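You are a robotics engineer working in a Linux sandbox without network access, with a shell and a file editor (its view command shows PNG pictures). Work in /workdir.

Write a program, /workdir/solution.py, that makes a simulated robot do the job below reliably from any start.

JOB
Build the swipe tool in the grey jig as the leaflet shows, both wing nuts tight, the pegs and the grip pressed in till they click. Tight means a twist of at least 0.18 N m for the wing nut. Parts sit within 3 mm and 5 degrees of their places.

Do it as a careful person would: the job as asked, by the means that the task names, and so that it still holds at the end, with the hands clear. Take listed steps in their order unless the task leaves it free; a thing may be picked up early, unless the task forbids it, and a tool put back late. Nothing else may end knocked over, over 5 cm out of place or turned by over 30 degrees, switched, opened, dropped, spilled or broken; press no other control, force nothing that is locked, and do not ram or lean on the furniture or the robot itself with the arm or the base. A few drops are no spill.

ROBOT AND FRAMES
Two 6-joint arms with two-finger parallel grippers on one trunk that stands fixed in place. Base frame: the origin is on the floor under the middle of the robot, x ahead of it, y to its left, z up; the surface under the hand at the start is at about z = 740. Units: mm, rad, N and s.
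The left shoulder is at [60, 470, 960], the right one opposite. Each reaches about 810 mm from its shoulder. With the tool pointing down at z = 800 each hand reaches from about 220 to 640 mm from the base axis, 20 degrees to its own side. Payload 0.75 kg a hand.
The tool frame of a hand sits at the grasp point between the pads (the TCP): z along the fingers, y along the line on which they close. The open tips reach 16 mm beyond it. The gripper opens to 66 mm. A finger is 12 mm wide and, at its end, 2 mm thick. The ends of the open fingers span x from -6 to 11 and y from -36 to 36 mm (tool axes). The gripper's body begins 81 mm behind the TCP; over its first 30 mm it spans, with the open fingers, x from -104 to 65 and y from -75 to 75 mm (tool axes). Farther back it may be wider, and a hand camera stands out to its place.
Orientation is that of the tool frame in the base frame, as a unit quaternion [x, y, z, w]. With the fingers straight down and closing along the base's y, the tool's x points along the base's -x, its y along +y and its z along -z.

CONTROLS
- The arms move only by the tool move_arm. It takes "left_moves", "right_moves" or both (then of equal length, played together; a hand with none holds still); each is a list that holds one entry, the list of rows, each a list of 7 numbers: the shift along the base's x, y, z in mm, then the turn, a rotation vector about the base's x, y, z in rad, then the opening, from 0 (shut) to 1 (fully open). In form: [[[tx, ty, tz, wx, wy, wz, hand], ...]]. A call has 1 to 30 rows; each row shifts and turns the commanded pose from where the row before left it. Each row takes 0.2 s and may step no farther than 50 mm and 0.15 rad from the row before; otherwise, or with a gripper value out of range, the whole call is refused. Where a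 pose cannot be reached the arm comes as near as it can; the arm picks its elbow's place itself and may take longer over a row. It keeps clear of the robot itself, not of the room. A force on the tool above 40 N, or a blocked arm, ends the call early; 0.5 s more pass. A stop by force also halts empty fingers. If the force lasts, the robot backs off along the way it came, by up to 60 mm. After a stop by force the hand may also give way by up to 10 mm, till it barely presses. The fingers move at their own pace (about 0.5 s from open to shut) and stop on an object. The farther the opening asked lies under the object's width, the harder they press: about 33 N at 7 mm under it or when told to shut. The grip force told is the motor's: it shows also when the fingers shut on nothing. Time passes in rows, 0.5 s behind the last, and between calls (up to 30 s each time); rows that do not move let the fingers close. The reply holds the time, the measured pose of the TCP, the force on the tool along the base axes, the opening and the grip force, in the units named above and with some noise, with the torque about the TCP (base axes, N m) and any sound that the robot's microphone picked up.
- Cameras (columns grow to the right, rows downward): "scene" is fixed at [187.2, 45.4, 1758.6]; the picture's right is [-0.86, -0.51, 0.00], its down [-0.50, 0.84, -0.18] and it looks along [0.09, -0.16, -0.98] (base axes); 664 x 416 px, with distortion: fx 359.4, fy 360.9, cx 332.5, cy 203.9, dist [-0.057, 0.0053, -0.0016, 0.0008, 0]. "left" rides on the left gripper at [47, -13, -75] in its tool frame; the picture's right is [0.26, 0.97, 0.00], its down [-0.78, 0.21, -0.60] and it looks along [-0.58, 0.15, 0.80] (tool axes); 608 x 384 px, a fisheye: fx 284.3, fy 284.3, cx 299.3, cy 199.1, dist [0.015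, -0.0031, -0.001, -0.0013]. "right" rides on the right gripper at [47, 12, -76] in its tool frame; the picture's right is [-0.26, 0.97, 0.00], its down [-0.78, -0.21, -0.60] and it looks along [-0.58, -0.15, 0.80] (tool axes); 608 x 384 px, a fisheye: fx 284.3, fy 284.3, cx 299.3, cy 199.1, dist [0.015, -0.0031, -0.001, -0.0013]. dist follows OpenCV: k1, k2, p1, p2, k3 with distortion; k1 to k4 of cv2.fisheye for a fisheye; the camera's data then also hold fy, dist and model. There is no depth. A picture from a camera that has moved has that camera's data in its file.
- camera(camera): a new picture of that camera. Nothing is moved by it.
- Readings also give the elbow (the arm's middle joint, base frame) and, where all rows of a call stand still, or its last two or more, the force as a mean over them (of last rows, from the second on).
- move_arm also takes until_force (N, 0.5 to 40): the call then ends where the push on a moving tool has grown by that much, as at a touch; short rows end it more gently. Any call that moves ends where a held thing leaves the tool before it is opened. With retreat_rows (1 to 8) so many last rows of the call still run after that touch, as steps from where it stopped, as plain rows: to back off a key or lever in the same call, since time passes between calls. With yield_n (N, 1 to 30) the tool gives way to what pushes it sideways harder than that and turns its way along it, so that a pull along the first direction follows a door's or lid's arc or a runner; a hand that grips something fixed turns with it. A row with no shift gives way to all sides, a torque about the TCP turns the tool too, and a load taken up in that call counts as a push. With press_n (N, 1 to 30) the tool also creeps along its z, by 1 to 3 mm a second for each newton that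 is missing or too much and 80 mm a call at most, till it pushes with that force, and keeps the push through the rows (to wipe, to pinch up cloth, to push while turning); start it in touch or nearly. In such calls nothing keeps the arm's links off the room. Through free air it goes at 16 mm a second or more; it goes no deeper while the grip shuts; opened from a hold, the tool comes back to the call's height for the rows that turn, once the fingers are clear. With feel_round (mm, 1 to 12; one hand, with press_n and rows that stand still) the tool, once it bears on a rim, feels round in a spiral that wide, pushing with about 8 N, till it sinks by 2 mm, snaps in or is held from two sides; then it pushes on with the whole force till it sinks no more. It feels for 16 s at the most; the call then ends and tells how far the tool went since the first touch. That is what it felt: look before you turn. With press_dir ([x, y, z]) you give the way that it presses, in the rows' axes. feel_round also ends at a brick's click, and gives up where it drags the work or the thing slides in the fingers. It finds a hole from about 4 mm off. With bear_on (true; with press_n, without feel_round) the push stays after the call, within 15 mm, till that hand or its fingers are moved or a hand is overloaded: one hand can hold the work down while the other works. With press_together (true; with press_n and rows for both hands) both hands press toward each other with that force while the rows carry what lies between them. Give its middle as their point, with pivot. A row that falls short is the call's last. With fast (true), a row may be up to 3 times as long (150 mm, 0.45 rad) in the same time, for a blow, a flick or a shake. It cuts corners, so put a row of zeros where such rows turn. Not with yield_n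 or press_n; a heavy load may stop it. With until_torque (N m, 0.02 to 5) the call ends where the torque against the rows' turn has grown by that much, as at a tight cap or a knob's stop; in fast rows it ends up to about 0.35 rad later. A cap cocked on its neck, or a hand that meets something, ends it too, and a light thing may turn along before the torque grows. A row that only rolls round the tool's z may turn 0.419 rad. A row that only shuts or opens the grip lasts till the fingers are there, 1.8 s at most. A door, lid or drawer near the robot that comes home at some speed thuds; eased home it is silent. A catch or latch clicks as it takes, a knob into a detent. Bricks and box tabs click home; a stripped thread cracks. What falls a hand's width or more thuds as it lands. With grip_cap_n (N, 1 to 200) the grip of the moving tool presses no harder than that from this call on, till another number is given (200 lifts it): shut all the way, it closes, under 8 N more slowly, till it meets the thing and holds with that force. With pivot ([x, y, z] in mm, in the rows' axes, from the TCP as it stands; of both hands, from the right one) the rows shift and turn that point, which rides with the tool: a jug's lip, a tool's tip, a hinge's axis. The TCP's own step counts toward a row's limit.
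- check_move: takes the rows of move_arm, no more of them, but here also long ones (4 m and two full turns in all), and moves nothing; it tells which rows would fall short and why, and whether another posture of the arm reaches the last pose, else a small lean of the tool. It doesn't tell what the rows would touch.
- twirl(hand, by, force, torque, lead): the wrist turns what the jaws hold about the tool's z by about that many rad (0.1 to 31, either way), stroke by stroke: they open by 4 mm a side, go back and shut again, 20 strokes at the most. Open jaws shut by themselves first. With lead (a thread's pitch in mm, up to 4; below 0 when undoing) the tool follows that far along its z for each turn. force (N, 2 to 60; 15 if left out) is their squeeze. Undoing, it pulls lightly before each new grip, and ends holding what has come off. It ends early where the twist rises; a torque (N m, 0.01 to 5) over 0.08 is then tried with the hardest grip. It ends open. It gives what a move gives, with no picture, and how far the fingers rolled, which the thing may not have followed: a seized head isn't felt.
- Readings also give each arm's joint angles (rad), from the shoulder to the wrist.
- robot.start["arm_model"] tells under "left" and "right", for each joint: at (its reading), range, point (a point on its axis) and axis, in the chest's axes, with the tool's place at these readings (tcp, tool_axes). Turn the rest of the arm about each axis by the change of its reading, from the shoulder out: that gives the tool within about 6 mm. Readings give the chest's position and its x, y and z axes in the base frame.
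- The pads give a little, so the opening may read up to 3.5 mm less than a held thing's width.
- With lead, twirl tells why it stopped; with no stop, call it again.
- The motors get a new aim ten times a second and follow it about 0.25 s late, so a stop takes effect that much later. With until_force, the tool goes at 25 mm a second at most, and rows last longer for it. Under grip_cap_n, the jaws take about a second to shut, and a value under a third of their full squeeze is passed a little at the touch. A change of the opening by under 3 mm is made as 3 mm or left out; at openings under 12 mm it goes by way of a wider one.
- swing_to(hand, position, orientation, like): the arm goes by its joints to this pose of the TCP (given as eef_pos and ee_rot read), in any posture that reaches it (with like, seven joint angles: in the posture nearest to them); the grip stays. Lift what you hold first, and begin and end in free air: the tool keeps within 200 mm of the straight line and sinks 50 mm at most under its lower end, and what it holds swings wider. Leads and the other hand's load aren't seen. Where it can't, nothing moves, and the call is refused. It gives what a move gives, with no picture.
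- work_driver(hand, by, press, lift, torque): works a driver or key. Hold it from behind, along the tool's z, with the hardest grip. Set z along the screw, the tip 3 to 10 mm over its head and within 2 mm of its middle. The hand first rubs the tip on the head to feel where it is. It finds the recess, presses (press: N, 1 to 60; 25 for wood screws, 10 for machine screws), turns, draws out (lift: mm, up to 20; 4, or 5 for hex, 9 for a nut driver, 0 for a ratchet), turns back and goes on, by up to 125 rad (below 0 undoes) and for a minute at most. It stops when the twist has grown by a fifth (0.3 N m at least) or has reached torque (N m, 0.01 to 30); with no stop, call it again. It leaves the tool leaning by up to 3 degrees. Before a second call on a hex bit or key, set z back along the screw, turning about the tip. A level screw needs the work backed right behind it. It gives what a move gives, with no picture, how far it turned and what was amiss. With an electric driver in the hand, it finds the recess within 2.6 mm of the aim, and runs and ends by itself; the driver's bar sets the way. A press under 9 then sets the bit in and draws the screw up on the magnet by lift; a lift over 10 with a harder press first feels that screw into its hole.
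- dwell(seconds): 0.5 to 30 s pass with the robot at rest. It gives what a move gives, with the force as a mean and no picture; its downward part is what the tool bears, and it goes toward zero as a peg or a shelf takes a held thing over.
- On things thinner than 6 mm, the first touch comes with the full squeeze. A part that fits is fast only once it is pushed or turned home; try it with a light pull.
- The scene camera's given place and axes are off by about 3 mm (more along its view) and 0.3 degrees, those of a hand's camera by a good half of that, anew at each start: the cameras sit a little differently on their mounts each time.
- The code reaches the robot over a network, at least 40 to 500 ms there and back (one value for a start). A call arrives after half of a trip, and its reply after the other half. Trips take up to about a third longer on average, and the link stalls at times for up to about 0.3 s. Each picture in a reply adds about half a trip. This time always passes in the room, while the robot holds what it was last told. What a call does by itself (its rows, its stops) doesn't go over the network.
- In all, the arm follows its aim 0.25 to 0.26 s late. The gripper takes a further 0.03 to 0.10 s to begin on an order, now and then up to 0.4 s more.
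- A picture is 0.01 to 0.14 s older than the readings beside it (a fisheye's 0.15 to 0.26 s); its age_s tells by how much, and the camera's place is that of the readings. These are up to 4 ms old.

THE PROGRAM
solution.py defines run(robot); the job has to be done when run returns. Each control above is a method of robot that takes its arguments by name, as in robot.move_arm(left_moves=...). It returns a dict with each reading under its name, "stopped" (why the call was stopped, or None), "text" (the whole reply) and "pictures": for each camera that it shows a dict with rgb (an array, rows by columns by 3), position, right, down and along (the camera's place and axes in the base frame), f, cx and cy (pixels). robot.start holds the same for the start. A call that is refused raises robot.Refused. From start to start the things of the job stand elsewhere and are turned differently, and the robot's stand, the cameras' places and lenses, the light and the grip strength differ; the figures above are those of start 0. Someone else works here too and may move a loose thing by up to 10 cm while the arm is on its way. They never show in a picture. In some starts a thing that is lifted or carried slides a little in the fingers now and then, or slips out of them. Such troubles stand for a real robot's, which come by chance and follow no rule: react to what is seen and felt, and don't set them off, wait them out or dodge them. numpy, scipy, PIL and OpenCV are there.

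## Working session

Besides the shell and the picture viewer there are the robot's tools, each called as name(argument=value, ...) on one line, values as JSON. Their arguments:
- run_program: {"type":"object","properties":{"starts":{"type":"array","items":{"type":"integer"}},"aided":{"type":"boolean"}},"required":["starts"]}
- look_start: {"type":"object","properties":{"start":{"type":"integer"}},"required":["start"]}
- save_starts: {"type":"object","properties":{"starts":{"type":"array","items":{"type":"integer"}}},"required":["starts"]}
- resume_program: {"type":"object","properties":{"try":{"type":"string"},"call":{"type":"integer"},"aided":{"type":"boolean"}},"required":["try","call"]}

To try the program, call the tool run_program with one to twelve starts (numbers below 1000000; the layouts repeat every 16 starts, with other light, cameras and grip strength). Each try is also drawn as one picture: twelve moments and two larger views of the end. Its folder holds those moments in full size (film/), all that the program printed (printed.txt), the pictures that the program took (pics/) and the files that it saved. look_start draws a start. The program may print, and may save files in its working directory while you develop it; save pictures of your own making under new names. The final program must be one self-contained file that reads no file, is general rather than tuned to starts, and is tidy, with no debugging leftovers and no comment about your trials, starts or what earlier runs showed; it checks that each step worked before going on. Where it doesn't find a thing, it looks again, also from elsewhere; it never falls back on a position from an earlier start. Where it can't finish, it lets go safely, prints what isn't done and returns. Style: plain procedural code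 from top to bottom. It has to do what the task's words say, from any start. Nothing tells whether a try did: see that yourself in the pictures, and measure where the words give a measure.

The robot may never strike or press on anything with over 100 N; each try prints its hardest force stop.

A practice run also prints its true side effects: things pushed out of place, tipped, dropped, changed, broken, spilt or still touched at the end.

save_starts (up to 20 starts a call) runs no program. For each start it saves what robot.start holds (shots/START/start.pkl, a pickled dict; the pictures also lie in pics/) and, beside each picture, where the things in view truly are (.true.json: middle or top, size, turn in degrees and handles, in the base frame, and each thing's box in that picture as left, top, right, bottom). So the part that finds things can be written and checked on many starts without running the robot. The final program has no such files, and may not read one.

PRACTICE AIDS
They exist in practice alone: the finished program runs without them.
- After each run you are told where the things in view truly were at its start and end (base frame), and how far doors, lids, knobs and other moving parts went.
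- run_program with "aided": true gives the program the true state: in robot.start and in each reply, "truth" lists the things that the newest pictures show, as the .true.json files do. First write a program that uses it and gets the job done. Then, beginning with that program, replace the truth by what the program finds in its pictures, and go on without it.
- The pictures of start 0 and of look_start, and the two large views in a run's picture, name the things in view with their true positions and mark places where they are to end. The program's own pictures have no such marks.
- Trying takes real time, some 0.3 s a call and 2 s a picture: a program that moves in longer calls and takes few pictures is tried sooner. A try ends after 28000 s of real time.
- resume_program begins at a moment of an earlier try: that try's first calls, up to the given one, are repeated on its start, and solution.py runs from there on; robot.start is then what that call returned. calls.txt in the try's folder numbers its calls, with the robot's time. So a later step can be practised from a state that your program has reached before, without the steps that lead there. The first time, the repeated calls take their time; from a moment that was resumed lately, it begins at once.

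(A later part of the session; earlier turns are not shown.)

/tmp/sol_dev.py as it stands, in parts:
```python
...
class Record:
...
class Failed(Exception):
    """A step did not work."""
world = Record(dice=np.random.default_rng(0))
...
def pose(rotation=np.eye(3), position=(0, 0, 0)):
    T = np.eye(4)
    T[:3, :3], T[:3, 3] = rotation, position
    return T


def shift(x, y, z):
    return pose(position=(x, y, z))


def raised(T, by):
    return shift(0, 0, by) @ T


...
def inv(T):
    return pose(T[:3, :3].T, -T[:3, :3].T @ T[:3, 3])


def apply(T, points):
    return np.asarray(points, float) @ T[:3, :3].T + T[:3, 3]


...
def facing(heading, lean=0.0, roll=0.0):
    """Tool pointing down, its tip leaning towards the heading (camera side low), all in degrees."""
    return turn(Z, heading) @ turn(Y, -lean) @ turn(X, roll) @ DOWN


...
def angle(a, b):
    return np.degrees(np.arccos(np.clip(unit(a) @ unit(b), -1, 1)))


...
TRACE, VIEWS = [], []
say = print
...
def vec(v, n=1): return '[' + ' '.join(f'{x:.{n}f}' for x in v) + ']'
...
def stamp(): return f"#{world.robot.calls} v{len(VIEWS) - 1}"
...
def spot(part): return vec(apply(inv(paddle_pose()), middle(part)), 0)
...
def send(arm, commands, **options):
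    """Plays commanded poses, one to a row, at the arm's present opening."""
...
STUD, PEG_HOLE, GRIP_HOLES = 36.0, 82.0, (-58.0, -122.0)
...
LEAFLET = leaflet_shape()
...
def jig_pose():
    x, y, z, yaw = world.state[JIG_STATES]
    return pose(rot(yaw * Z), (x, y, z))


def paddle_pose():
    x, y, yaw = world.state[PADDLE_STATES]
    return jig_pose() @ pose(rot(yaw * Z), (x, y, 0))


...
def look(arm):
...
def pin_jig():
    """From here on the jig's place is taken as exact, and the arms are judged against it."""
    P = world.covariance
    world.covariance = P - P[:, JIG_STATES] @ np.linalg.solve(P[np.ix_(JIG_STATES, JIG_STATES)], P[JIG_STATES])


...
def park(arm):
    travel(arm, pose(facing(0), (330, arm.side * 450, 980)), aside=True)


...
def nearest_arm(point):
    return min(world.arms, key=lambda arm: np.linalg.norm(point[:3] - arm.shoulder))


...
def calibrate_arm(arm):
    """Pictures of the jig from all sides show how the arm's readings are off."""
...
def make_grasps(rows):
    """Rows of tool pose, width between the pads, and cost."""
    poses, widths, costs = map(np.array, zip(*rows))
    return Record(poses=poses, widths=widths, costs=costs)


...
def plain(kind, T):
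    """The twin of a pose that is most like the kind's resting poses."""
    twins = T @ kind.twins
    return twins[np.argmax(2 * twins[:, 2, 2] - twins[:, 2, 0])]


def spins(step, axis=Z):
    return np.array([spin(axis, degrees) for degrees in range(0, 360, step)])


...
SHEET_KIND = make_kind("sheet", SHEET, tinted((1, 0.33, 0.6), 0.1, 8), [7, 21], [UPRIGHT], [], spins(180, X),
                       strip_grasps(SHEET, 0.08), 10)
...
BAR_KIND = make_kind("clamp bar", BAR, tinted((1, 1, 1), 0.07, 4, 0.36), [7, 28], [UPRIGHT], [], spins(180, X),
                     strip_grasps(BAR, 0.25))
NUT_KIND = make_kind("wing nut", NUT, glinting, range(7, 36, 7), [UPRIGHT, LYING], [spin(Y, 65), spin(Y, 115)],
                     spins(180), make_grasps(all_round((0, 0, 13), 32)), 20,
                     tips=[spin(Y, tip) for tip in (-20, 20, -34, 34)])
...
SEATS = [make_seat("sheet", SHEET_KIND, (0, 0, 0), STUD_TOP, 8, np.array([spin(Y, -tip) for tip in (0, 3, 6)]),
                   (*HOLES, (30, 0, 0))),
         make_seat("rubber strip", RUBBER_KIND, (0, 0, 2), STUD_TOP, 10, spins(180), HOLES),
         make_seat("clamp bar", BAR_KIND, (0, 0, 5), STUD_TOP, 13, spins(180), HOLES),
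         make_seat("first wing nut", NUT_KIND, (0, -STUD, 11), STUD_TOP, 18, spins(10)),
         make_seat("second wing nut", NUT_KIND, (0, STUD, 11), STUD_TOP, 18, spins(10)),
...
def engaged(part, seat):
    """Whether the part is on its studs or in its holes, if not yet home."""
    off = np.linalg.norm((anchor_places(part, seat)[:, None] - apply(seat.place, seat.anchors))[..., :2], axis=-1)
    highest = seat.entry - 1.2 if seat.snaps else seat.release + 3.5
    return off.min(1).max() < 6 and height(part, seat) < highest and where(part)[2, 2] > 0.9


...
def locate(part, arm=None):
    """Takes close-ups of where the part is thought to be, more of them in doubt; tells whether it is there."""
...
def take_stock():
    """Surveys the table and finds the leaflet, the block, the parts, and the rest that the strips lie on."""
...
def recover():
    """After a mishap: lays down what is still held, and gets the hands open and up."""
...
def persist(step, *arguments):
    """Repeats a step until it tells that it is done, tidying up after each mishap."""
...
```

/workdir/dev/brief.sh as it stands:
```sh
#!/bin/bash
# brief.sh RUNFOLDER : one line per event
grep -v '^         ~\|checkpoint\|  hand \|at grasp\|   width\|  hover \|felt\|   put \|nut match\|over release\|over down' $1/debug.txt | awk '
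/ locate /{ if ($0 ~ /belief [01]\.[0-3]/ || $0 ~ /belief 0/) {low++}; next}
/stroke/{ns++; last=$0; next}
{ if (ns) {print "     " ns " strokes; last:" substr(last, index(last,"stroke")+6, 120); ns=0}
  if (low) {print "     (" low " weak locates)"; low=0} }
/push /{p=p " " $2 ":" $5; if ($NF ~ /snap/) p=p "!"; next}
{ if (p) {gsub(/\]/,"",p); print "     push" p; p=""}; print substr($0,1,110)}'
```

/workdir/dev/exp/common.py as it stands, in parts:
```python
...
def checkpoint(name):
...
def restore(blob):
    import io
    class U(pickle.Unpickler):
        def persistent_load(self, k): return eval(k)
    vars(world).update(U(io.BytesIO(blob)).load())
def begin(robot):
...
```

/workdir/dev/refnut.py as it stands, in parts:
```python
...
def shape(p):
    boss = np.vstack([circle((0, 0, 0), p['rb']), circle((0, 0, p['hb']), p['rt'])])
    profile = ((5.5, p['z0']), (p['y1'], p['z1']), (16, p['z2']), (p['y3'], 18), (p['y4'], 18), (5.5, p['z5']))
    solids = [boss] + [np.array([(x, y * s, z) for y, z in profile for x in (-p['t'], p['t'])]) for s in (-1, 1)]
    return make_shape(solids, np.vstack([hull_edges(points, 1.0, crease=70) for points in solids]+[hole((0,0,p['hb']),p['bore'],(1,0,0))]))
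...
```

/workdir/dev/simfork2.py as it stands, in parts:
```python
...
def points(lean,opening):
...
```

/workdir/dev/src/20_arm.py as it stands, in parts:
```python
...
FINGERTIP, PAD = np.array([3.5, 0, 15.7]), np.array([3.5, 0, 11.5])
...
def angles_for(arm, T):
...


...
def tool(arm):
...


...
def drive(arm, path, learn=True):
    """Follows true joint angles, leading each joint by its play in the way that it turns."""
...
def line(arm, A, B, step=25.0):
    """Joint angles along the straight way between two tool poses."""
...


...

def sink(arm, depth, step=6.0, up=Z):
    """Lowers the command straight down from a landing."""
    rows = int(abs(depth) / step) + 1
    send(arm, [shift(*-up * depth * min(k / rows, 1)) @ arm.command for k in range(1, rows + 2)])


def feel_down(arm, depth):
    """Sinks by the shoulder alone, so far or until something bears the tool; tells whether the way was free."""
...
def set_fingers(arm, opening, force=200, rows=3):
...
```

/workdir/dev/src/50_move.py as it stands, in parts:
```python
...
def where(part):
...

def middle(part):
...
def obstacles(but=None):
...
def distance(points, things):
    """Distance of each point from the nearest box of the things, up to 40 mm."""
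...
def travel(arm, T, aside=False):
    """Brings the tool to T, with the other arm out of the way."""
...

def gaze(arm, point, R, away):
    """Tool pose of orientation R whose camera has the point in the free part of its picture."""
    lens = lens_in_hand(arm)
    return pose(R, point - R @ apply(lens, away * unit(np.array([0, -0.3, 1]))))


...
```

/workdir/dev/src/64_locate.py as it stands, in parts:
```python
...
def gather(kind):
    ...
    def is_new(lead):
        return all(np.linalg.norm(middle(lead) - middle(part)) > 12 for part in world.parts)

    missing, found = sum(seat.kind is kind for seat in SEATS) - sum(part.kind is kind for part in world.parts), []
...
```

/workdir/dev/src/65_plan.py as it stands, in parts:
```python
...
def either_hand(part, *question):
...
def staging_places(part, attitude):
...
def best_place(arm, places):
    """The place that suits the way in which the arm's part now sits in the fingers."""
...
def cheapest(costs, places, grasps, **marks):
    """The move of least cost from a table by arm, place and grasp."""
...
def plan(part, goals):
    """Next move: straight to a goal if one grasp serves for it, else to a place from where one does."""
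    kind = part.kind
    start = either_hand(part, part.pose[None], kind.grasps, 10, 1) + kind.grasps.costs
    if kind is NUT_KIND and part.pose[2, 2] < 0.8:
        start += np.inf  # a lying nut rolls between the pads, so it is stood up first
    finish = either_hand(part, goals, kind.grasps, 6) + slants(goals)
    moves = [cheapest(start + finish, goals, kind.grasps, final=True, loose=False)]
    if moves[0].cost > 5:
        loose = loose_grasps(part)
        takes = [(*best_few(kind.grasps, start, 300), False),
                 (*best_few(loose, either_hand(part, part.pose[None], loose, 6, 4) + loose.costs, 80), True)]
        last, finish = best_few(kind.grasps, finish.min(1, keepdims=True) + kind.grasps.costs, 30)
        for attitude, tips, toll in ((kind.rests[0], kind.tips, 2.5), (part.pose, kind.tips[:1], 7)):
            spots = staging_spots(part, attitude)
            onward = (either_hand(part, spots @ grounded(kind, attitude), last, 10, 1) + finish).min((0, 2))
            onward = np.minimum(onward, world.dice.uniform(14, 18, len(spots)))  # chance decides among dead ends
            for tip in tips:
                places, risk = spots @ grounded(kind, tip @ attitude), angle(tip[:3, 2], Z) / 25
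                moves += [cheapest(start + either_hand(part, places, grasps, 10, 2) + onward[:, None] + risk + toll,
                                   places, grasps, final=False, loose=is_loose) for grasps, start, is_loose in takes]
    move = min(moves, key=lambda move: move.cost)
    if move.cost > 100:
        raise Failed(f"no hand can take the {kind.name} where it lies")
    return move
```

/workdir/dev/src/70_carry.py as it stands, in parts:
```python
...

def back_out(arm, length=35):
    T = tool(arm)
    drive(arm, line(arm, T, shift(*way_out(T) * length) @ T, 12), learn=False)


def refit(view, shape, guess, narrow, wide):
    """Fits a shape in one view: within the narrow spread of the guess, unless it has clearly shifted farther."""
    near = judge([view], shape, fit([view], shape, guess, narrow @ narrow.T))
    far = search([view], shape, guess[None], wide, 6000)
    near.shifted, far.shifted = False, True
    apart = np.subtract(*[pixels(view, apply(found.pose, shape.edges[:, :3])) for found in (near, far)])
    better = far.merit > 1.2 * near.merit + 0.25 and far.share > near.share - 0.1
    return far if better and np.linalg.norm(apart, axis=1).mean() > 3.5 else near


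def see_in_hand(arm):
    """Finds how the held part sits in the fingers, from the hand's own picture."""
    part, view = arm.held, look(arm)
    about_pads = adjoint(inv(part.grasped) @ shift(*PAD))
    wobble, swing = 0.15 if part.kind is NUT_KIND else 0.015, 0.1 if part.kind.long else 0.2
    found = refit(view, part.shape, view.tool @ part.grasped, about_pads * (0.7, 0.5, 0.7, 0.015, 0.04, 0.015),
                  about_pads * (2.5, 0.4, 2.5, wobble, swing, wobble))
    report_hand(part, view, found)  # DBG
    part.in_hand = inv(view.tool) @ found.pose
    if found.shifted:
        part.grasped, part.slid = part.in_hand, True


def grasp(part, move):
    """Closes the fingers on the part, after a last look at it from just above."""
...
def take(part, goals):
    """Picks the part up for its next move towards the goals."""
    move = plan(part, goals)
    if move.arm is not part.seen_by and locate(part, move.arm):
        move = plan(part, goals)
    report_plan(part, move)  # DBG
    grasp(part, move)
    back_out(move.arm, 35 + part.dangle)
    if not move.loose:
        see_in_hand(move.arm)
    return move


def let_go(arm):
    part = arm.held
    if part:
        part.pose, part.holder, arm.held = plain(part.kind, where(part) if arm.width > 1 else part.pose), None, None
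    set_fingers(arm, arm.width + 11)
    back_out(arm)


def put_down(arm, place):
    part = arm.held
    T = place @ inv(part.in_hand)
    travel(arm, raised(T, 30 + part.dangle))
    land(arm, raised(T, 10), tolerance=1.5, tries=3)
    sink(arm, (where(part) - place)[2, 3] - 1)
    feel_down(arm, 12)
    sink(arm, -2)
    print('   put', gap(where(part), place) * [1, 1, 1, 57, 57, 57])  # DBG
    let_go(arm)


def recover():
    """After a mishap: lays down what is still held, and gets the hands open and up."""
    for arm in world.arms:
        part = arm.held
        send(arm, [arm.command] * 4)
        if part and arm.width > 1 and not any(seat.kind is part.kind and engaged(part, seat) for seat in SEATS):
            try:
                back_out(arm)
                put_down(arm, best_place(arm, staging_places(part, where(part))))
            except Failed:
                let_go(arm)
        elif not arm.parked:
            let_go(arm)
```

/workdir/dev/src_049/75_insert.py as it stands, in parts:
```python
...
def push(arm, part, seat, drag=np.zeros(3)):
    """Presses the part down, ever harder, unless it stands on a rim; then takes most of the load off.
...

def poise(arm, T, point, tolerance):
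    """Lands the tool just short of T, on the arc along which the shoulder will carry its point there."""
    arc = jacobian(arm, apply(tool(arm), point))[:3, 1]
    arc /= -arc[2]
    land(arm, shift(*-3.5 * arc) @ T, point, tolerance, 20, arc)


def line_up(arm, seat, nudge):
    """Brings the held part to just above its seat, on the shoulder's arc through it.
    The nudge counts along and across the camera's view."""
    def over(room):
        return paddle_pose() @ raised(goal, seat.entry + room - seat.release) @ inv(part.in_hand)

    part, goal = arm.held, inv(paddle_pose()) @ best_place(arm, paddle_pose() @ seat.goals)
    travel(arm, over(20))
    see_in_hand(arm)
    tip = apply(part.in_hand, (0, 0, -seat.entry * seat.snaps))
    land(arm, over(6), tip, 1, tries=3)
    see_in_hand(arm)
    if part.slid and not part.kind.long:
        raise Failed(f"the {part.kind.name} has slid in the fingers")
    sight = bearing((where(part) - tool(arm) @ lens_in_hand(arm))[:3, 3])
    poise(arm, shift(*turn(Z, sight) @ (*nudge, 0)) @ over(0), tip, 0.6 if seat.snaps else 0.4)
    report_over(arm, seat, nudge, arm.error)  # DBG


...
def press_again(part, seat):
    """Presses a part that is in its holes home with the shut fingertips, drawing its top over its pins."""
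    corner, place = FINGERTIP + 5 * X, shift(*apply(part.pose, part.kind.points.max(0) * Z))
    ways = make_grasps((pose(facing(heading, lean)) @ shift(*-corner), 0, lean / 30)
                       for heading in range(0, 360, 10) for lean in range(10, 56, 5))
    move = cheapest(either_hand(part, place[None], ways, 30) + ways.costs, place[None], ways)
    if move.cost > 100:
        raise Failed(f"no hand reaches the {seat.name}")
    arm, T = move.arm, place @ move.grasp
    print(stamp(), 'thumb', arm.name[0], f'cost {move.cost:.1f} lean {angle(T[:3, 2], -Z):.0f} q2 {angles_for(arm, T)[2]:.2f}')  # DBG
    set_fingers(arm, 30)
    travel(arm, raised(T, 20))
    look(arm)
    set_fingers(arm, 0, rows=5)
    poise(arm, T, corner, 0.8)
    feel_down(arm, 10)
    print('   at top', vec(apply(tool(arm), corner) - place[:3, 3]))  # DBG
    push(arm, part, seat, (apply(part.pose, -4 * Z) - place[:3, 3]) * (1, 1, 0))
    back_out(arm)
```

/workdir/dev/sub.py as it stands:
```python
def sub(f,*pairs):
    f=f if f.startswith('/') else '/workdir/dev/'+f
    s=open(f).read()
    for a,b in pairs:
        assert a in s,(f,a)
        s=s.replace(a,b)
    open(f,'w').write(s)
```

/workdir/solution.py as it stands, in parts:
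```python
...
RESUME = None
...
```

```bash
cd /workdir/dev; cat > src/68_thumb.py <<'E'
# ---------------------------------------------------------------- working with the shut fingertips

THUMB = FINGERTIP + 5 * X
THUMB_WAYS = make_grasps((pose(facing(heading, lean)) @ shift(*-THUMB), 0, lean / 30)
                         for heading in range(0, 360, 10) for lean in range(10, 56, 5))


def set_thumb(part, move):
    """Sets the corner of the shut fingertips down on the part, at the move's place."""
    if move.cost > 100:
        raise Failed(f"no hand gets at the {part.kind.name}")
    arm, T = move.arm, move.place @ move.grasp
    print(stamp(), 'thumb', arm.name[0], f'cost {move.cost:.1f} lean {angle(T[:3, 2], -Z):.0f} q2 {angles_for(arm, T)[2]:.2f}')  # DBG
    set_fingers(arm, 30)
    travel(arm, raised(T, 20))
    look(arm)
    set_fingers(arm, 0, rows=5)
    poise(arm, T, THUMB, 0.8)
    feel_down(arm, 10)
    print('   at top', vec(apply(tool(arm), THUMB) - move.place[:3, 3]))  # DBG


def plan_draw(part):
    """The cheapest straight and free way to draw a part, by its top or by a hole, to where a hand can take it."""
    kind, moves = part.kind, [Record(cost=np.inf)]
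    outline, axis = apply(part.pose, kind.shape.edges[:, :3]), part.pose[:3, :3] @ kind.along
    for way in (jig_pose() @ spins(30))[:, :3, 0]:
        hook = middle(part) + STUD * kind.long * np.sign(axis @ way) * axis
        hook[2] = outline[np.linalg.norm((outline - hook)[:, :2], axis=1) < 12, 2].max(initial=hook[2])
        for length in range(20, 181, 20):
            if distance(outline + length * way + 3 * Z, obstacles(part)).min() < -2:
                break
            ends, goal = np.array([shift(*hook), shift(*hook + length * way)]), shift(*length * way) @ part.pose
            onward = (either_hand(part, goal[None], kind.grasps, 10) + kind.grasps.costs).min()
            costs = either_hand(part, ends, THUMB_WAYS, 30).sum(1, keepdims=True) + abs(THUMB_WAYS.costs - 1.3)
            moves.append(cheapest(costs + onward + length / 100, ends, THUMB_WAYS, draw=length * way))
    return min(moves, key=lambda move: move.cost)


def draw_clear(part):
    move = plan_draw(part)
    set_thumb(part, move)
    arm, T = move.arm, raised(tool(move.arm), -6)
    drive(arm, np.vstack([angles_for(arm, T), line(arm, T, shift(*move.draw) @ T, 6)]), learn=False)
    print('   drawn', vec(move.draw, 0), vec((tool(arm) - T)[:3, 3], 0), vec(world.reply[arm.name + '_wrist_force'], 0))  # DBG
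    back_out(arm)
E
cat > /tmp/e.py <<'E'
from sub import sub
s=open('src/75_insert.py').read()
i=s.index('def poise'); j=s.index('def line_up'); poise=s[i:j]
k=s.index('    corner, place = FINGERTIP')
s=s[:i]+s[j:k]+'''    places = shift(*apply(part.pose, part.kind.points.max(0) * Z))[None]
    move = cheapest(either_hand(part, places, THUMB_WAYS, 30) + THUMB_WAYS.costs, places, THUMB_WAYS)
    set_thumb(part, move)
    push(move.arm, part, seat, (apply(part.pose, -4 * Z) - move.place[:3, 3]) * (1, 1, 0))
    back_out(move.arm)
'''
open('src/75_insert.py','w').write(s)
sub('src/20_arm.py',('def sink(',poise+'def sink('))
s=open('src/70_carry.py').read()
i=s.index('def back_out'); j=s.index('def refit'); bo=s[i:j]
open('src/70_carry.py','w').write(s[:i]+s[j:])
sub('src/50_move.py',('def gaze(',bo+'def gaze('))
sub('src/65_plan.py',('''    move = min(moves, key=lambda move: move.cost)
    if move.cost > 100:
        raise Failed(f"no hand can take the {kind.name} where it lies")
    return move''','''    return min(moves, key=lambda move: move.cost)'''))
sub('src/70_carry.py',
('''    if move.arm is not part.seen_by and locate(part, move.arm):
        move = plan(part, goals)
''','''    if move.cost < 100 and move.arm is not part.seen_by and locate(part, move.arm):
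        move = plan(part, goals)
    if move.cost > 100:
        draw_clear(part)
        raise Failed(f"no hand could take the {part.kind.name} where it lay")
'''),
('far.share > near.share - 0.1','far.share > max(near.share - 0.1, 0.65)'),
('''    wobble, swing = 0.15 if part.kind is NUT_KIND else 0.015, 0.1 if part.kind.long else 0.2
''','''    wobble, swing = (0.15, 0.2) if part.kind is NUT_KIND else (0.015, 0.1 if part.kind.long else 0.04)
'''),
('''        part.pose, part.holder, arm.held = plain(part.kind, where(part) if arm.width > 1 else part.pose), None, None
''','''        fallen = shift(*(where(part) - part.pose)[:2, 3], 0) @ part.pose
        part.pose, part.holder, arm.held = plain(part.kind, where(part) if arm.width > 1 else fallen), None, None
'''),
('''        if part and arm.width > 1 and not any(seat.kind is part.kind and engaged(part, seat) for seat in SEATS):
            try:
                back_out(arm)
                put_down(arm, best_place(arm, staging_places(part, where(part))))
            except Failed:
                let_go(arm)
        elif not arm.parked:
''','''        if part and not any(seat.kind is part.kind and engaged(part, seat) for seat in SEATS):
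            for attitude in (part.pose, where(part)):
                if arm.held and arm.width > 1:
                    with suppress(Failed):
                        back_out(arm)
                        put_down(arm, best_place(arm, staging_places(part, attitude)))
        if not arm.parked:
'''))
E
PYTHONPATH=. python3 /tmp/e.py; cat > /tmp/t9.py <<'E'
import sys,glob,time
exec(open('/workdir/dev/lib.py').read()); exec(open('/workdir/dev/exp/common.py').read())
for run,cp,kind in [('161','s0',SHEET_KIND),('163','s0',SHEET_KIND),('170','s0',SHEET_KIND),('170','s2',BAR_KIND)]:
    restore(open(f'/workdir/runs/050_start{run}/cp_{cp}.pkl','rb').read())
    part=[p for p in world.parts if p.kind is kind][0]
    if kind is BAR_KIND: world.parts=[p for p in world.parts if p.kind is not SHEET_KIND]
    for dx in (0,50):
        world.state[48]+=dx
        for t in world.parts+world.furniture: t.pose=shift(dx,0,0)@t.pose
        t=time.time(); m=plan_draw(part)
        leaf=[apply(inv(jig_pose())@f.pose,[(0,-150,0),(0,150,0)])[:,0] for f in world.furniture if f.shape is LEAFLET]
        print(run,kind.name,dx,spot(part),'leaflet',leaf,round(m.cost,1),*( (m.arm.name,vec(m.draw,0),round(angle(m.grasp[:3,2],-Z))) if m.cost<100 else ()),round(time.time()-t,1))
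E
python3 /tmp/t9.py
```

```text
161 sheet 0 [53 10 -12] leaflet [array([101.76, 106.58])] 17.5 left [-2 180 0] 30 1.4
161 sheet 50 [53 10 -12] leaflet [array([101.76, 106.58])] inf 0.7
163 sheet 0 [64 34 -20] leaflet [array([119.61, 106.25])] 17.4 right [2 -140 0] 30 1.3
163 sheet 50 [64 34 -20] leaflet [array([119.61, 106.25])] inf 0.6
170 sheet 0 [66 15 -20] leaflet [array([133.3 , 170.78])] 15.2 left [1 180 0] 30 0.7
170 sheet 50 [66 15 -20] leaflet [array([133.3 , 170.78])] inf 0.3
170 clamp bar 0 [68 0 -16] leaflet [array([133.3 , 170.78])] 6.7 left [1 180 0] 40 0.7
170 clamp bar 50 [68 0 -16] leaflet [array([133.3 , 170.78])] inf 0.4
```

```bash
cd /workdir/dev; cat > /tmp/e.py <<'E'
from sub import sub
sub('src/68_thumb.py',
('''            onward = (either_hand(part, goal[None], kind.grasps, 10) + kind.grasps.costs).min()
''','''            remote = np.linalg.norm(goal[:3, 3] - nearest_arm(goal[:3, 3]).shoulder) / 15
            onward = (either_hand(part, goal[None], kind.grasps, 10) + kind.grasps.costs).min(initial=remote)
'''),
('''by its top or by a hole, to where a hand can take it."""''','''by its top or by a hole: to where a hand can take it,
    or at least nearer."""'''))
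E
PYTHONPATH=. python3 /tmp/e.py; python3 /tmp/t9.py
cat > exp/behind.py <<'E'
real_insert, DROPPED = insert, set()
def insert(arm, seat):
    if seat.name in DROPPED: return real_insert(arm, seat)
    DROPPED.add(seat.name)
    part, goal = arm.held, inv(paddle_pose()) @ best_place(arm, paddle_pose() @ seat.goals)
    T = paddle_pose() @ raised(goal, seat.entry + 20 - seat.release) @ inv(part.in_hand)
    back = np.array([LUCK.uniform(-10, 5) if seat.kind is SHEET_KIND else LUCK.uniform(8, 16), LUCK.uniform(-20, 20), 0])
    travel(arm, shift(*back) @ T)
    print('DROP', seat.name, vec(back))
    arm.opening = arm.width + 12; send(arm, [arm.command] * 3)
    set_fingers(arm, 0, rows=5)
    raise Failed('test drop')
@guarded
def run(robot):
    global LUCK
    LUCK = np.random.default_rng(int(abs(robot.start['left_eef_pos'][0]) * 10))
    begin(robot)
    try:
        if not RESUME:
            world.tag = 'cal'
            for arm in world.arms: calibrate_arm(arm)
            pin_jig(); world.tag = 'survey'; take_stock(); checkpoint('stock')
            persist(clear_the_way)
        for k, seat in enumerate(SEATS[:3]):
            persist(fill, seat); checkpoint(f's{k}')
        say('end', world.reply['time_s'], 'calls', world.robot.calls, 'views', len(VIEWS), 'cpu', round(time.process_time()))
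    except (Failed, robot.Refused) as trouble:
        say('GIVEN UP', world.tag, trouble)
    recover()
    for arm in world.arms: park(arm)
E
python3 build.py behind
```

```text
161 sheet 0 [53 10 -12] leaflet [array([101.76, 106.58])] 17.5 left [-2 180 0] 30 1.2
161 sheet 50 [53 10 -12] leaflet [array([101.76, 106.58])] 42.5 left [-2 180 0] 35 0.8
163 sheet 0 [64 34 -20] leaflet [array([119.61, 106.25])] 17.4 right [2 -140 0] 30 1.3
163 sheet 50 [64 34 -20] leaflet [array([119.61, 106.25])] 50.7 left [-0 40 0] 30 0.6
170 sheet 0 [66 15 -20] leaflet [array([133.3 , 170.78])] 15.2 left [1 180 0] 30 0.7
170 sheet 50 [66 15 -20] leaflet [array([133.3 , 170.78])] inf 0.3
170 clamp bar 0 [68 0 -16] leaflet [array([133.3 , 170.78])] 6.7 left [1 180 0] 40 0.8
170 clamp bar 50 [68 0 -16] leaflet [array([133.3 , 170.78])] inf 0.4
2318 lines
```

run_program(starts=[177,179,186,180], aided=true)

```text
start 177: the program ran to its end; ended at 2266 s after 1191 calls; force stops 0; side effects: none; picture: runs/051_start177/film.png
truly, at the start (base frame, mm): swipe sheet middle [386.0, 344.0, 761.0], turned 4.0 degrees; rubber strip middle [390.0, 284.0, 761.0], turned 4.0 degrees; clamp bar middle [393.0, 231.0, 763.0], turned 4.0 degrees; wing nut middle [588.0, -126.0, 747.0], turned 88.0 degrees; wing nut middle [334.0, -65.0, 761.0], turned -140.0 degrees; guide peg middle [470.0, -172.0, 747.0], turned -7.0 degrees; guide peg middle [444.0, -266.0, 747.0], turned 3.0 degrees; teal grip middle [574.0, -204.0, 751.0], turned 112.0 degrees; parts block middle [368.0, -133.0, 750.0], turned -106.0 degrees; swipe paddle middle [428.0, 75.0, 768.0], turned -90.0 degrees; strip rest middle [389.0, 294.0, 750.0], turned -86.0 degrees; leaflet middle [696.0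, 192.0, 873.0], turned -91.0 degrees
truly, at the end (base frame, mm): swipe sheet middle [510.0, 76.0, 762.0], turned -90.0 degrees; rubber strip middle [516.0, 80.0, 763.0], turned 90.0 degrees; clamp bar middle [393.0, 231.0, 763.0], turned 4.0 degrees; wing nut middle [588.0, -126.0, 747.0], turned 88.0 degrees; wing nut middle [334.0, -65.0, 761.0], turned -140.0 degrees; guide peg middle [470.0, -172.0, 747.0], turned -7.0 degrees; guide peg middle [444.0, -266.0, 747.0], turned 3.0 degrees; teal grip middle [574.0, -204.0, 751.0], turned 112.0 degrees; teal t-shirt middle [453.0, -570.0, 770.0], its own corners (two of the hem, then the upper outer ends) [[376.0, -549.0, 742.0], [442.0, -599.0, 745.0], [441.0, -656.0, 741.0], [398.0, -481.0, 741.0]], the middle of its top edge [552.0, -595.0, 749.0], 17% lying open; strip rest middle [389.0, 294.0, 750.0], turned -86.0 degrees; parts block middle [368.0, -133.0, 750.0], turned -106.0 degrees
GIVEN UP rubber strip a rubber strip is nowhere to be seen

start 179: the program ran to its end; ended at 4138 s after 1767 calls; force stops 0; side effects: none; picture: runs/051_start179/film.png
truly, at the start (base frame, mm): swipe sheet middle [483.0, 240.0, 761.0], turned 4.0 degrees; rubber strip middle [488.0, 180.0, 761.0], turned 4.0 degrees; clamp bar middle [492.0, 127.0, 763.0], turned 4.0 degrees; wing nut middle [322.0, -236.0, 747.0], turned -84.0 degrees; wing nut middle [425.0, -373.0, 747.0], turned -155.0 degrees; guide peg middle [597.0, -205.0, 747.0], turned -14.0 degrees; guide peg middle [296.0, -293.0, 747.0], turned -52.0 degrees; teal grip middle [293.0, -75.0, 751.0], turned 165.0 degrees; swipe paddle middle [428.0, -25.0, 768.0], turned -90.0 degrees; strip rest middle [487.0, 190.0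, 750.0], turned -86.0 degrees; parts block middle [440.0, -240.0, 750.0], turned -90.0 degrees; leaflet middle [704.0, 46.0, 873.0], turned -87.0 degrees
truly, at the end (base frame, mm): swipe sheet middle [511.0, -25.0, 762.0], turned -90.0 degrees; rubber strip middle [496.0, -25.0, 767.0], turned -90.0 degrees; clamp bar middle [516.0, -25.0, 767.0], turned -87.0 degrees; wing nut middle [322.0, -236.0, 747.0], turned -84.0 degrees; wing nut middle [476.0, -408.0, 746.0], turned -127.0 degrees; guide peg middle [597.0, -205.0, 747.0], turned -14.0 degrees; guide peg middle [296.0, -293.0, 747.0], turned -52.0 degrees; teal grip middle [293.0, -75.0, 751.0], turned 165.0 degrees; teal t-shirt middle [453.0, -670.0, 770.0], its own corners (two of the hem, then the upper outer ends) [[376.0, -649.0, 742.0], [442.0, -699.0, 745.0], [441.0, -756.0, 741.0], [398.0, -581.0, 741.0]], the middle of its top edge [552.0, -695.0, 749.0], 17% lying open; parts block middle [440.0, -240.0, 750.0], turned -90.0 degrees; strip rest middle [486.0, 190.0, 750.0], turned -86.0 degrees
GIVEN UP clamp bar a clamp bar is nowhere to be seen

start 186: the program ran to its end; ended at 3629 s after 1782 calls; force stops 0; side effects: none; picture: runs/051_start186/film.png
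truly, at the start (base frame, mm): swipe sheet middle [449.0, 306.0, 761.0], turned 13.0 degrees; rubber strip middle [463.0, 248.0, 761.0], turned 13.0 degrees; clamp bar middle [475.0, 197.0, 763.0], turned 13.0 degrees; wing nut middle [489.0, -275.0, 747.0], turned -20.0 degrees; wing nut middle [424.0, -119.0, 749.0], turned 114.0 degrees; guide peg middle [523.0, -97.0, 747.0], turned -99.0 degrees; guide peg middle [605.0, -61.0, 747.0], turned -159.0 degrees; teal grip middle [332.0, -151.0, 751.0], turned -118.0 degrees; parts block middle [490.0, -190.0, 750.0], turned -90.0 degrees; swipe paddle middle [478.0, 25.0, 768.0], turned -90.0 degrees; strip rest middle [460.0, 258.0, 750.0], turned -77.0 degrees
truly, at the end (base frame, mm): swipe sheet middle [559.0, 24.0, 762.0], turned -90.0 degrees; rubber strip middle [575.0, 26.0, 758.0], turned -94.0 degrees; clamp bar middle [475.0, 197.0, 763.0], turned 13.0 degrees; wing nut middle [489.0, -275.0, 747.0], turned -20.0 degrees; wing nut middle [424.0, -119.0, 749.0], turned 114.0 degrees; guide peg middle [523.0, -97.0, 747.0], turned -99.0 degrees; guide peg middle [475.0, -36.0, 759.0], turned 106.0 degrees; teal grip middle [332.0, -151.0, 751.0], turned -118.0 degrees; teal t-shirt middle [503.0, -620.0, 770.0], its own corners (two of the hem, then the upper outer ends) [[426.0, -599.0, 742.0], [492.0, -649.0, 745.0], [491.0, -706.0, 741.0], [448.0, -531.0, 741.0]], the middle of its top edge [602.0, -645.0, 749.0], 17% lying open; strip rest middle [460.0, 258.0, 750.0], turned -77.0 degrees; parts block middle [490.0, -190.0, 750.0], turned -90.0 degrees
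GIVEN UP rubber strip a rubber strip is nowhere to be seen

start 180: the program ran to its end; ended at 1373 s after 617 calls; force stops 1, the hardest at 55 N; side effects: none; picture: runs/051_start180/film.png
truly, at the start (base frame, mm): swipe sheet middle [473.0, 213.0, 761.0], turned -11.0 degrees; rubber strip middle [461.0, 154.0, 761.0], turned -11.0 degrees; clamp bar middle [451.0, 102.0, 763.0], turned -11.0 degrees; wing nut middle [596.0, -378.0, 747.0], turned 159.0 degrees; wing nut middle [349.0, -184.0, 747.0], turned 88.0 degrees; guide peg middle [617.0, -266.0, 747.0], turned -73.0 degrees; guide peg middle [627.0, -308.0, 747.0], turned -156.0 degrees; teal grip middle [339.0, -362.0, 751.0], turned 162.0 degrees; strip rest middle [463.0, 164.0, 750.0], turned -101.0 degrees; parts block middle [490.0, -290.0, 750.0], turned -90.0 degrees; swipe paddle middle [478.0, -75.0, 768.0], turned -90.0 degrees
truly, at the end (base frame, mm): swipe sheet middle [561.0, -76.0, 762.0], turned -90.0 degrees; rubber strip middle [545.0, -76.0, 764.0], turned 89.0 degrees; clamp bar middle [544.0, -76.0, 769.0], turned -90.0 degrees; wing nut middle [596.0, -378.0, 747.0], turned 159.0 degrees; wing nut middle [349.0, -184.0, 747.0], turned 88.0 degrees; guide peg middle [617.0, -266.0, 747.0], turned -73.0 degrees; guide peg middle [627.0, -308.0, 747.0], turned -156.0 degrees; teal grip middle [339.0, -362.0, 751.0], turned 162.0 degrees; parts block middle [490.0, -290.0, 750.0], turned -90.0 degrees; teal t-shirt middle [503.0, -720.0, 770.0], its own corners (two of the hem, then the upper outer ends) [[426.0, -699.0, 742.0], [492.0, -749.0, 745.0], [491.0, -806.0, 741.0], [448.0, -631.0, 741.0]], the middle of its top edge [602.0, -745.0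, 749.0], 17% lying open; strip rest middle [463.0, 164.0, 750.0], turned -102.0 degrees
end 1360.0 calls 612 views 178 cpu 179
```

```bash
cd /workdir/dev; cat > drops.sh <<'E'
#!/bin/bash
for r in "$@"; do echo "#### $r"; ./brief.sh $r | grep -v "  over (\|push\|strokes\|engaged.*fast\|test drop" | awk '/^DROP/{d=1} /engaged/{if(d)print "   -> engaged " $1; d=0; next} d{print}' | sed 's/ v[0-9]* / /; s/lean .* at \[[^]]*\]//; s/Trying again/TA/' | cut -c1-90 | tr '\n' '|' | sed 's/|DROP/\nDROP/g; s/  */ /g' | cut -c1-2500; echo; done
E
chmod +x drops.sh; ./drops.sh /workdir/runs/051*
```

```text
#### /workdir/runs/051_start177
DROP sheet [3.7 -3.1 0.0]| (1 weak locates)|#227 == sheet [58 2 -13] loose |#227 thumb l cost 40.2 lean 35 q2 1.11| at top [-0.8 -0.2 -1.9]| drawn [-1 180 0] [-2 180 -1] [11 -2 -9]|TA: no hand could take the sheet where it lay.| (1 weak locates)|#282 == sheet [64 90 -14] loose |#282 plan l cost 13.6 final| -> engaged #353
DROP rubber strip [15.7 7.1 0.0]| (1 weak locates)|TA: a rubber strip is nowhere to be seen.|TA: a rubber strip is nowhere to be seen.|TA: a rubber strip is nowhere to be seen.|TA: a rubber strip is nowhere to be seen.|TA: a rubber strip is nowhere to be seen.|TA: a rubber strip is nowhere to be seen.|TA: a rubber strip is nowhere to be seen.|TA: a rubber strip is nowhere to be seen.|TA: a rubber strip is nowhere to be seen.|TA: a rubber strip is nowhere to be seen.|TA: a rubber strip is nowhere to be seen.|

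#### /workdir/runs/051_start179
DROP sheet [-9.5 -9.5 0.0]| (1 weak locates)|#229 == sheet [64 -2 -13] loose |#236 plan l cost 16.1 final|TA: the fingers have not got the sheet properly.|#255 == sheet [64 -2 -13] loose |#263 plan l cost 19.5 final|TA: the fingers have not got the sheet properly.| (2 weak locates)|#291 == sheet [65 -2 -14] loose |#291 plan r cost 31.5 loose stage [-90 -0 1]|TA: the fingers have not got the sheet properly.| (1 weak locates)|#337 == sheet [79 5 -14] loose |#344 plan l cost 12.0 final|TA: the fingers have not got the sheet properly.|#366 == sheet [79 6 -20] loose |#366 thumb r cost 46.2 lean 35 q2 0.68| at top [0.5 0.7 1.4]| drawn [1 -100 0] [2 -97 4] [13 11 -9]|TA: no hand could take the sheet where it lay.|#396 == sheet [82 -23 -21] loose |TA: no hand gets at the sheet.|#405 == sheet [81 -23 -20] loose |#405 thumb r cost 46.3 lean 30 q2 0.73| at top [0.4 0.1 1.5]| drawn [0 -80 0] [1 -74 6] [13 11 -5]|TA: no hand could take the sheet where it lay.|#431 == sheet [87 -79 -20] loose |#431 thumb r cost 45.4 lean 35 q2 0.57| at top [1.2 1.4 1.4]| drawn [-10 -17 0] [-9 -12 6] [14 15 -4]|TA: no hand could take the sheet where it lay.|#456 == sheet [80 -91 -19] loose |#456 plan r cost 18.5 loose stage [-90 -0 1]|TA: stopped in row 5 (right hand): the held thing left the tool.| (1 weak locates)|#502 == sheet [108 -85 -20] loose |#502 thumb r cost 14.9 lean 30 q2 0.75| at top [0.6 0.5 1.5]| drawn [-35 -20 0] [-31 -18 6] [11 9 -4]|TA: no hand could take the sheet where it lay.| (1 weak locates)|#553 == sheet [83 -100 -20] loose |#553 plan r cost 11.8 final| -> engaged #596
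DROP rubber strip [9.5 -15.1 0.0]| (1 weak locates)|#660 == rubber strip [54 -21 -20] loose |#660 plan r cost 37.1 loose stage [-89 0 2]|#697 == rubber strip [-91 -0 2] loose |#697 plan r cost 3.6 final| -> engaged #739
DROP clamp bar [15.4 1.0 0.0]| (7 weak locates)|#828 == clamp bar [-35 121 -16] loose |TA: no hand gets at the clamp bar.| (9 weak locates)|TA: a clamp bar is nowhere to be seen.| (3 weak locates)|TA: a clamp bar is nowhere to be seen.| (3 weak locates)|TA: a clamp bar is nowhere to be seen.| (5 weak locates)|TA: a clamp bar is nowhere to be seen.| (3 weak locates)|TA: a clamp bar is nowhere to be seen.| (3 weak locates)|TA: a clamp bar is nowhere to be seen.| (3 weak locates)|TA: a clamp bar is nowhere to be seen.|TA: a clamp bar is nowhere to be seen.| (3 weak locates)|TA: a clamp bar is nowhere to be seen.| (3 weak locates)|TA: a clamp bar is nowhere to be seen.|

#### /workdir/runs/051_start180
DROP sheet [-0.0 19.6 0.0]| (1 weak locates)|#281 == sheet [48 26 -7] loose |#281 plan r cost 10.8 final|TA: the fingers have not got the sheet properly.|TA: stopped in row 3 (right hand): the force on the tool passed its limit at 55 N (the rea|#299 == sheet [46 38 -6] loose |#299 plan r cost 4.9 final| -> engaged #335
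DROP rubber strip [10.9 -4.8 0.0]|#404 == rubber strip [14 -6 4] loose |#404 plan r cost 27.8 loose stage [-90 0 3]|#433 == rubber strip [-93 0 2] loose |#433 plan r cost 7.0 final| -> engaged #486
DROP clamp bar [15.9 19.8 0.0]| restart in drive [3.3 2.5 18.4 0.9 -1.8 0.1]| (1 weak locates)|#556 == clamp bar [-17 18 6] loose |#556 plan r cost 5.0 final| -> engaged #612|

#### /workdir/runs/051_start186
DROP sheet [-1.2 -12.1 0.0]| (1 weak locates)|#228 == sheet [58 -37 -13] loose |#228 thumb r cost 45.4 lean 35 q2 0.69| at top [2.1 -0.4 1.0]| drawn [-1 -180 0] [-2 -178 -2] [12 4 -8]|TA: no hand could take the sheet where it lay.|#255 == sheet [58 -37 -13] loose |#255 thumb r cost 45.4 lean 35 q2 0.69| at top [1.7 -0.6 1.4]| drawn [-1 -180 0] [-0 -179 -2] [13 4 -9]|TA: no hand could take the sheet where it lay.|#290 == sheet [57 -37 -13] loose |#290 thumb r cost 45.1 lean 35 q2 0.67| at top [0.1 0.4 -2.1]| drawn [-1 -180 0] [1 -178 4] [13 4 -9]|TA: no hand could take the sheet where it lay.|#326 == sheet [58 -50 -14] loose |#326 thumb r cost 44.7 lean 35 q2 0.73| at top [0.6 -0.2 -2.4]| drawn [-1 -180 0] [1 -179 4] [12 5 -8]|TA: no hand could take the sheet where it lay.|#357 == sheet [62 -69 -13] loose |#357 plan r cost 33.7 loose stage [-90 0 7]| (1 weak locates)|#423 == sheet [77 -67 -20] loose |#423 thumb r cost 15.5 lean 35 q2 0.60| at top [0.3 0.4 1.2]| drawn [-1 -160 0] [0 -151 4] [10 8 -7]|TA: no hand could take the sheet where it lay.| (1 weak locates)|#477 == sheet [82 -164 -19] loose |#477 plan r cost 20.8 final| -> engaged #522
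DROP rubber strip [10.1 3.5 0.0]| (15 weak locates)|TA: a rubber strip is nowhere to be seen.| (4 weak locates)|TA: a rubber strip is nowhere to be seen.| (7 weak locates)|TA: a rubber strip is nowhere to be seen.| (7 weak locates)|TA: a rubber strip is nowhere to be seen.| (7 weak locates)|TA: a rubber strip is nowhere to be seen.| (5 weak locates)|TA: a rubber strip is nowhere to be seen.| (4 weak locates)|TA: a rubber strip is nowhere to be seen.| (6 weak locates)|TA: a rubber strip is nowhere to be seen.| (7 weak locates)|TA: a rubber strip is nowhere to be seen.| (6 weak locates)|TA: a rubber strip is nowhere to be seen.| (7 weak locates)|TA: a rubber strip is nowhere to be seen.|
```

```bash
cd /workdir/dev; grep -n "locate" /workdir/runs/051_start186/debug.txt | awk '/rubber/' | head -12 | cut -c1-170; awk '/^#281 /{f=1} /^#335 /{f=0} f' /workdir/runs/051_start180/debug.txt | grep -v checkpoint | cut -c1-200 | head -12
```

```text
2:#97 v45 locate rubber strip l [-83 223 0] n 3 belief 2.96 (0.36 7.6 0.91) moved [0 0 -0] tilt 1 true[-0 0 -0] tilt 0
102:#528 v147 locate rubber strip l [-81 223 0] n 3 belief 2.79 (0.37 7.5 0.89) moved [-0 0 -0] tilt 0 true[-0 -0 0] tilt 0
112:#554 v152 locate rubber strip l [11 3 1] n 3 belief 0.00 (0.37 2.5 0.00) moved [-36 -8 -6] tilt 21 true[55 6 2] tilt 156
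113:#580 v164 locate rubber strip l [31 2 -3] n 3 belief 1.00 (0.35 1.9 0.75) moved [0 -0 0] tilt 24 true[-1 -0 0] tilt 156
114:#586 v167 locate rubber strip l [31 2 -3] n 6 belief 0.81 (0.32 2.2 0.75) moved [0 -0 -0] tilt 24 true[-1 -0 0] tilt 156
115:#592 v170 locate rubber strip l [30 2 -1] n 3 belief 0.88 (0.32 1.7 0.81) moved [1 -0 -2] tilt 25 true[-1 -1 0] tilt 156
116:#598 v173 locate rubber strip l [30 2 -1] n 6 belief 0.70 (0.29 1.9 0.72) moved [1 -0 -2] tilt 25 true[-1 -1 0] tilt 156
117:#604 v176 locate rubber strip l [31 2 -3] n 3 belief 0.94 (0.33 1.8 0.82) moved [-0 -0 -0] tilt 25 true[-1 -0 0] tilt 156
118:#610 v179 locate rubber strip l [31 2 -3] n 6 belief 0.72 (0.29 1.9 0.72) moved [-0 -0 -0] tilt 25 true[-1 -0 0] tilt 156
119:#617 v182 locate rubber strip r [27 -38 -2] n 3 belief 0.51 (0.12 1.0 0.46) moved [3 22 -2] tilt 22 true[0 18 1] tilt 156
120:#678 v212 locate rubber strip l [31 2 -3] n 3 belief 0.93 (0.31 1.8 0.80) moved [-0 0 0] tilt 25 true[-1 -0 0] tilt 156
121:#684 v215 locate rubber strip l [31 2 -3] n 6 belief 0.33 (0.14 2.2 0.31) moved [-3 -7 3] tilt 33 true[1 6 -3] tilt 156
#281 v116 locate sheet r [48 26 -7] n 3 belief 2.39 (0.31 7.0 0.82) moved [-0 0 0] tilt 13 true[-0 0 -0] tilt 14
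#281 v116 == sheet [48 26 -7] loose  
#281 v116 plan r cost 10.8  lean 35>40 at [16 -5 7] final
#284 v117   hover share 0.92 match 0.35  [-0.0 -0.1 -0.1 -0.1 -0.2 0.2] true[-0 0 -0] tilt 14
   at grasp [ 0.88  0.58  3.1   0.19 -0.27 -0.28]
   width 0.0 of 56.0
Trying again: the fingers have not got the sheet properly.
Trying again: stopped in row 3 (right hand): the force on the tool passed its limit at 55 N (the readings are from after the stop).
#299 v120 locate sheet r [48 26 -7] n 3 belief 2.36 (0.31 7.2 0.81) moved [-1 13 1] tilt 12 true[-1 -0 -0] tilt 13
#299 v120 == sheet [46 38 -6] loose  
#299 v120 plan r cost 4.9  lean 33>40 at [16 11 2] final
#302 v121   hover share 0.99 match 0.35  [-0.2 -0.2 0.0 -0.1 0.0 0.1] true[-1 -0 -0] tilt 13
```

```bash
cd /workdir/dev; cat > /tmp/e.py <<'E'
from sub import sub
sub('src/64_locate.py',
('''        return all(np.linalg.norm(middle(lead) - middle(part)) > 12 for part in world.parts)
''','''        return all(np.linalg.norm(middle(lead) - middle(part)) > 12 or part.kind is SHEET_KIND for part in world.parts)
'''))
sub('src/68_thumb.py',('raised(tool(move.arm), -6)','raised(tool(move.arm), -9)'),
('''def draw_clear(part):
''','''def draw_clear(part):
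    """Draws a part that no hand can take out into the open."""
'''))
sub('src/70_carry.py',('''def put_down(arm, place):
''','''def put_down(arm, place):
    """Lowers the held part at the place until it rests, and lets go."""
'''))
E
PYTHONPATH=. python3 /tmp/e.py; python3 build.py final; cp -r src src_052; cd /workdir; python3 -c "import solution"; awk 'length>120' solution.py; grep -n "DBG\|stamp\|report_\|vec(" solution.py; sed -n '/^def press_again/,/^# ---/p;/^def gather/,/^def take_stock/p;/^def let_go/,/^# ---/p' solution.py; free -m | head -2
```

```text
2087 lines
74:    return np.r_[A[:3, 3] - B[:3, 3], Rotation.from_matrix(A[:3, :3] @ B[:3, :3].T).as_rotvec()]
80:    T[..., :3, :3] = Rotation.from_rotvec(twist[..., 3:].reshape(-1, 3)).as_matrix().reshape(T[..., :3, :3].shape)
def gather(kind):
    """Adds what is missing of a kind to the stock, where the survey shows it and close-ups bear it out."""
    def is_new(lead):
        return all(np.linalg.norm(middle(lead) - middle(part)) > 12 or part.kind is SHEET_KIND for part in world.parts)

    missing, found = sum(seat.kind is kind for seat in SEATS) - sum(part.kind is kind for part in world.parts), []
    for lead in find(kind)[:3 + 2 * missing]:
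        if sum(part.belief > SURE for part in found) < missing and is_new(lead) and locate(lead) and is_new(lead):
            found.append(lead)
            world.parts.append(lead)
    found.sort(key=lambda part: -part.belief)
    world.parts = [part for part in world.parts if part not in found[missing:]]
    return found[:missing]


def take_stock():
def let_go(arm):
    part = arm.held
    if part:
        fallen = shift(*(where(part) - part.pose)[:2, 3], 0) @ part.pose
        part.pose, part.holder, arm.held = plain(part.kind, where(part) if arm.width > 1 else fallen), None, None
    set_fingers(arm, arm.width + 11)
    back_out(arm)


def put_down(arm, place):
    """Lowers the held part at the place until it rests, and lets go."""
    part = arm.held
    T = place @ inv(part.in_hand)
    travel(arm, raised(T, 30 + part.dangle))
    land(arm, raised(T, 10), tolerance=1.5, tries=3)
    sink(arm, (where(part) - place)[2, 3] - 1)
    feel_down(arm, 12)
    sink(arm, -2)
    let_go(arm)


def recover():
    """After a mishap: lays down what is still held, and gets the hands open and up."""
    for arm in world.arms:
        part = arm.held
        send(arm, [arm.command] * 4)
        if part and not any(seat.kind is part.kind and engaged(part, seat) for seat in SEATS):
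            for attitude in (part.pose, where(part)):
                if arm.held and arm.width > 1:
                    with suppress(Failed):
                        back_out(arm)
                        put_down(arm, best_place(arm, staging_places(part, attitude)))
        if not arm.parked:
            let_go(arm)


# ---------------------------------------------------------------- getting a part into its seat
def press_again(part, seat):
    """Presses a part that is in its holes home with the shut fingertips, drawing its top over its pins."""
    places = shift(*apply(part.pose, part.kind.points.max(0) * Z))[None]
    move = cheapest(either_hand(part, places, THUMB_WAYS, 30) + THUMB_WAYS.costs, places, THUMB_WAYS)
    set_thumb(part, move)
    push(move.arm, part, seat, (apply(part.pose, -4 * Z) - move.place[:3, 3]) * (1, 1, 0))
    back_out(move.arm)


# ---------------------------------------------------------------- tightening a wing nut
               total        used        free      shared  buff/cache   available
Mem:            3984         356        3557          13         305        3627
```

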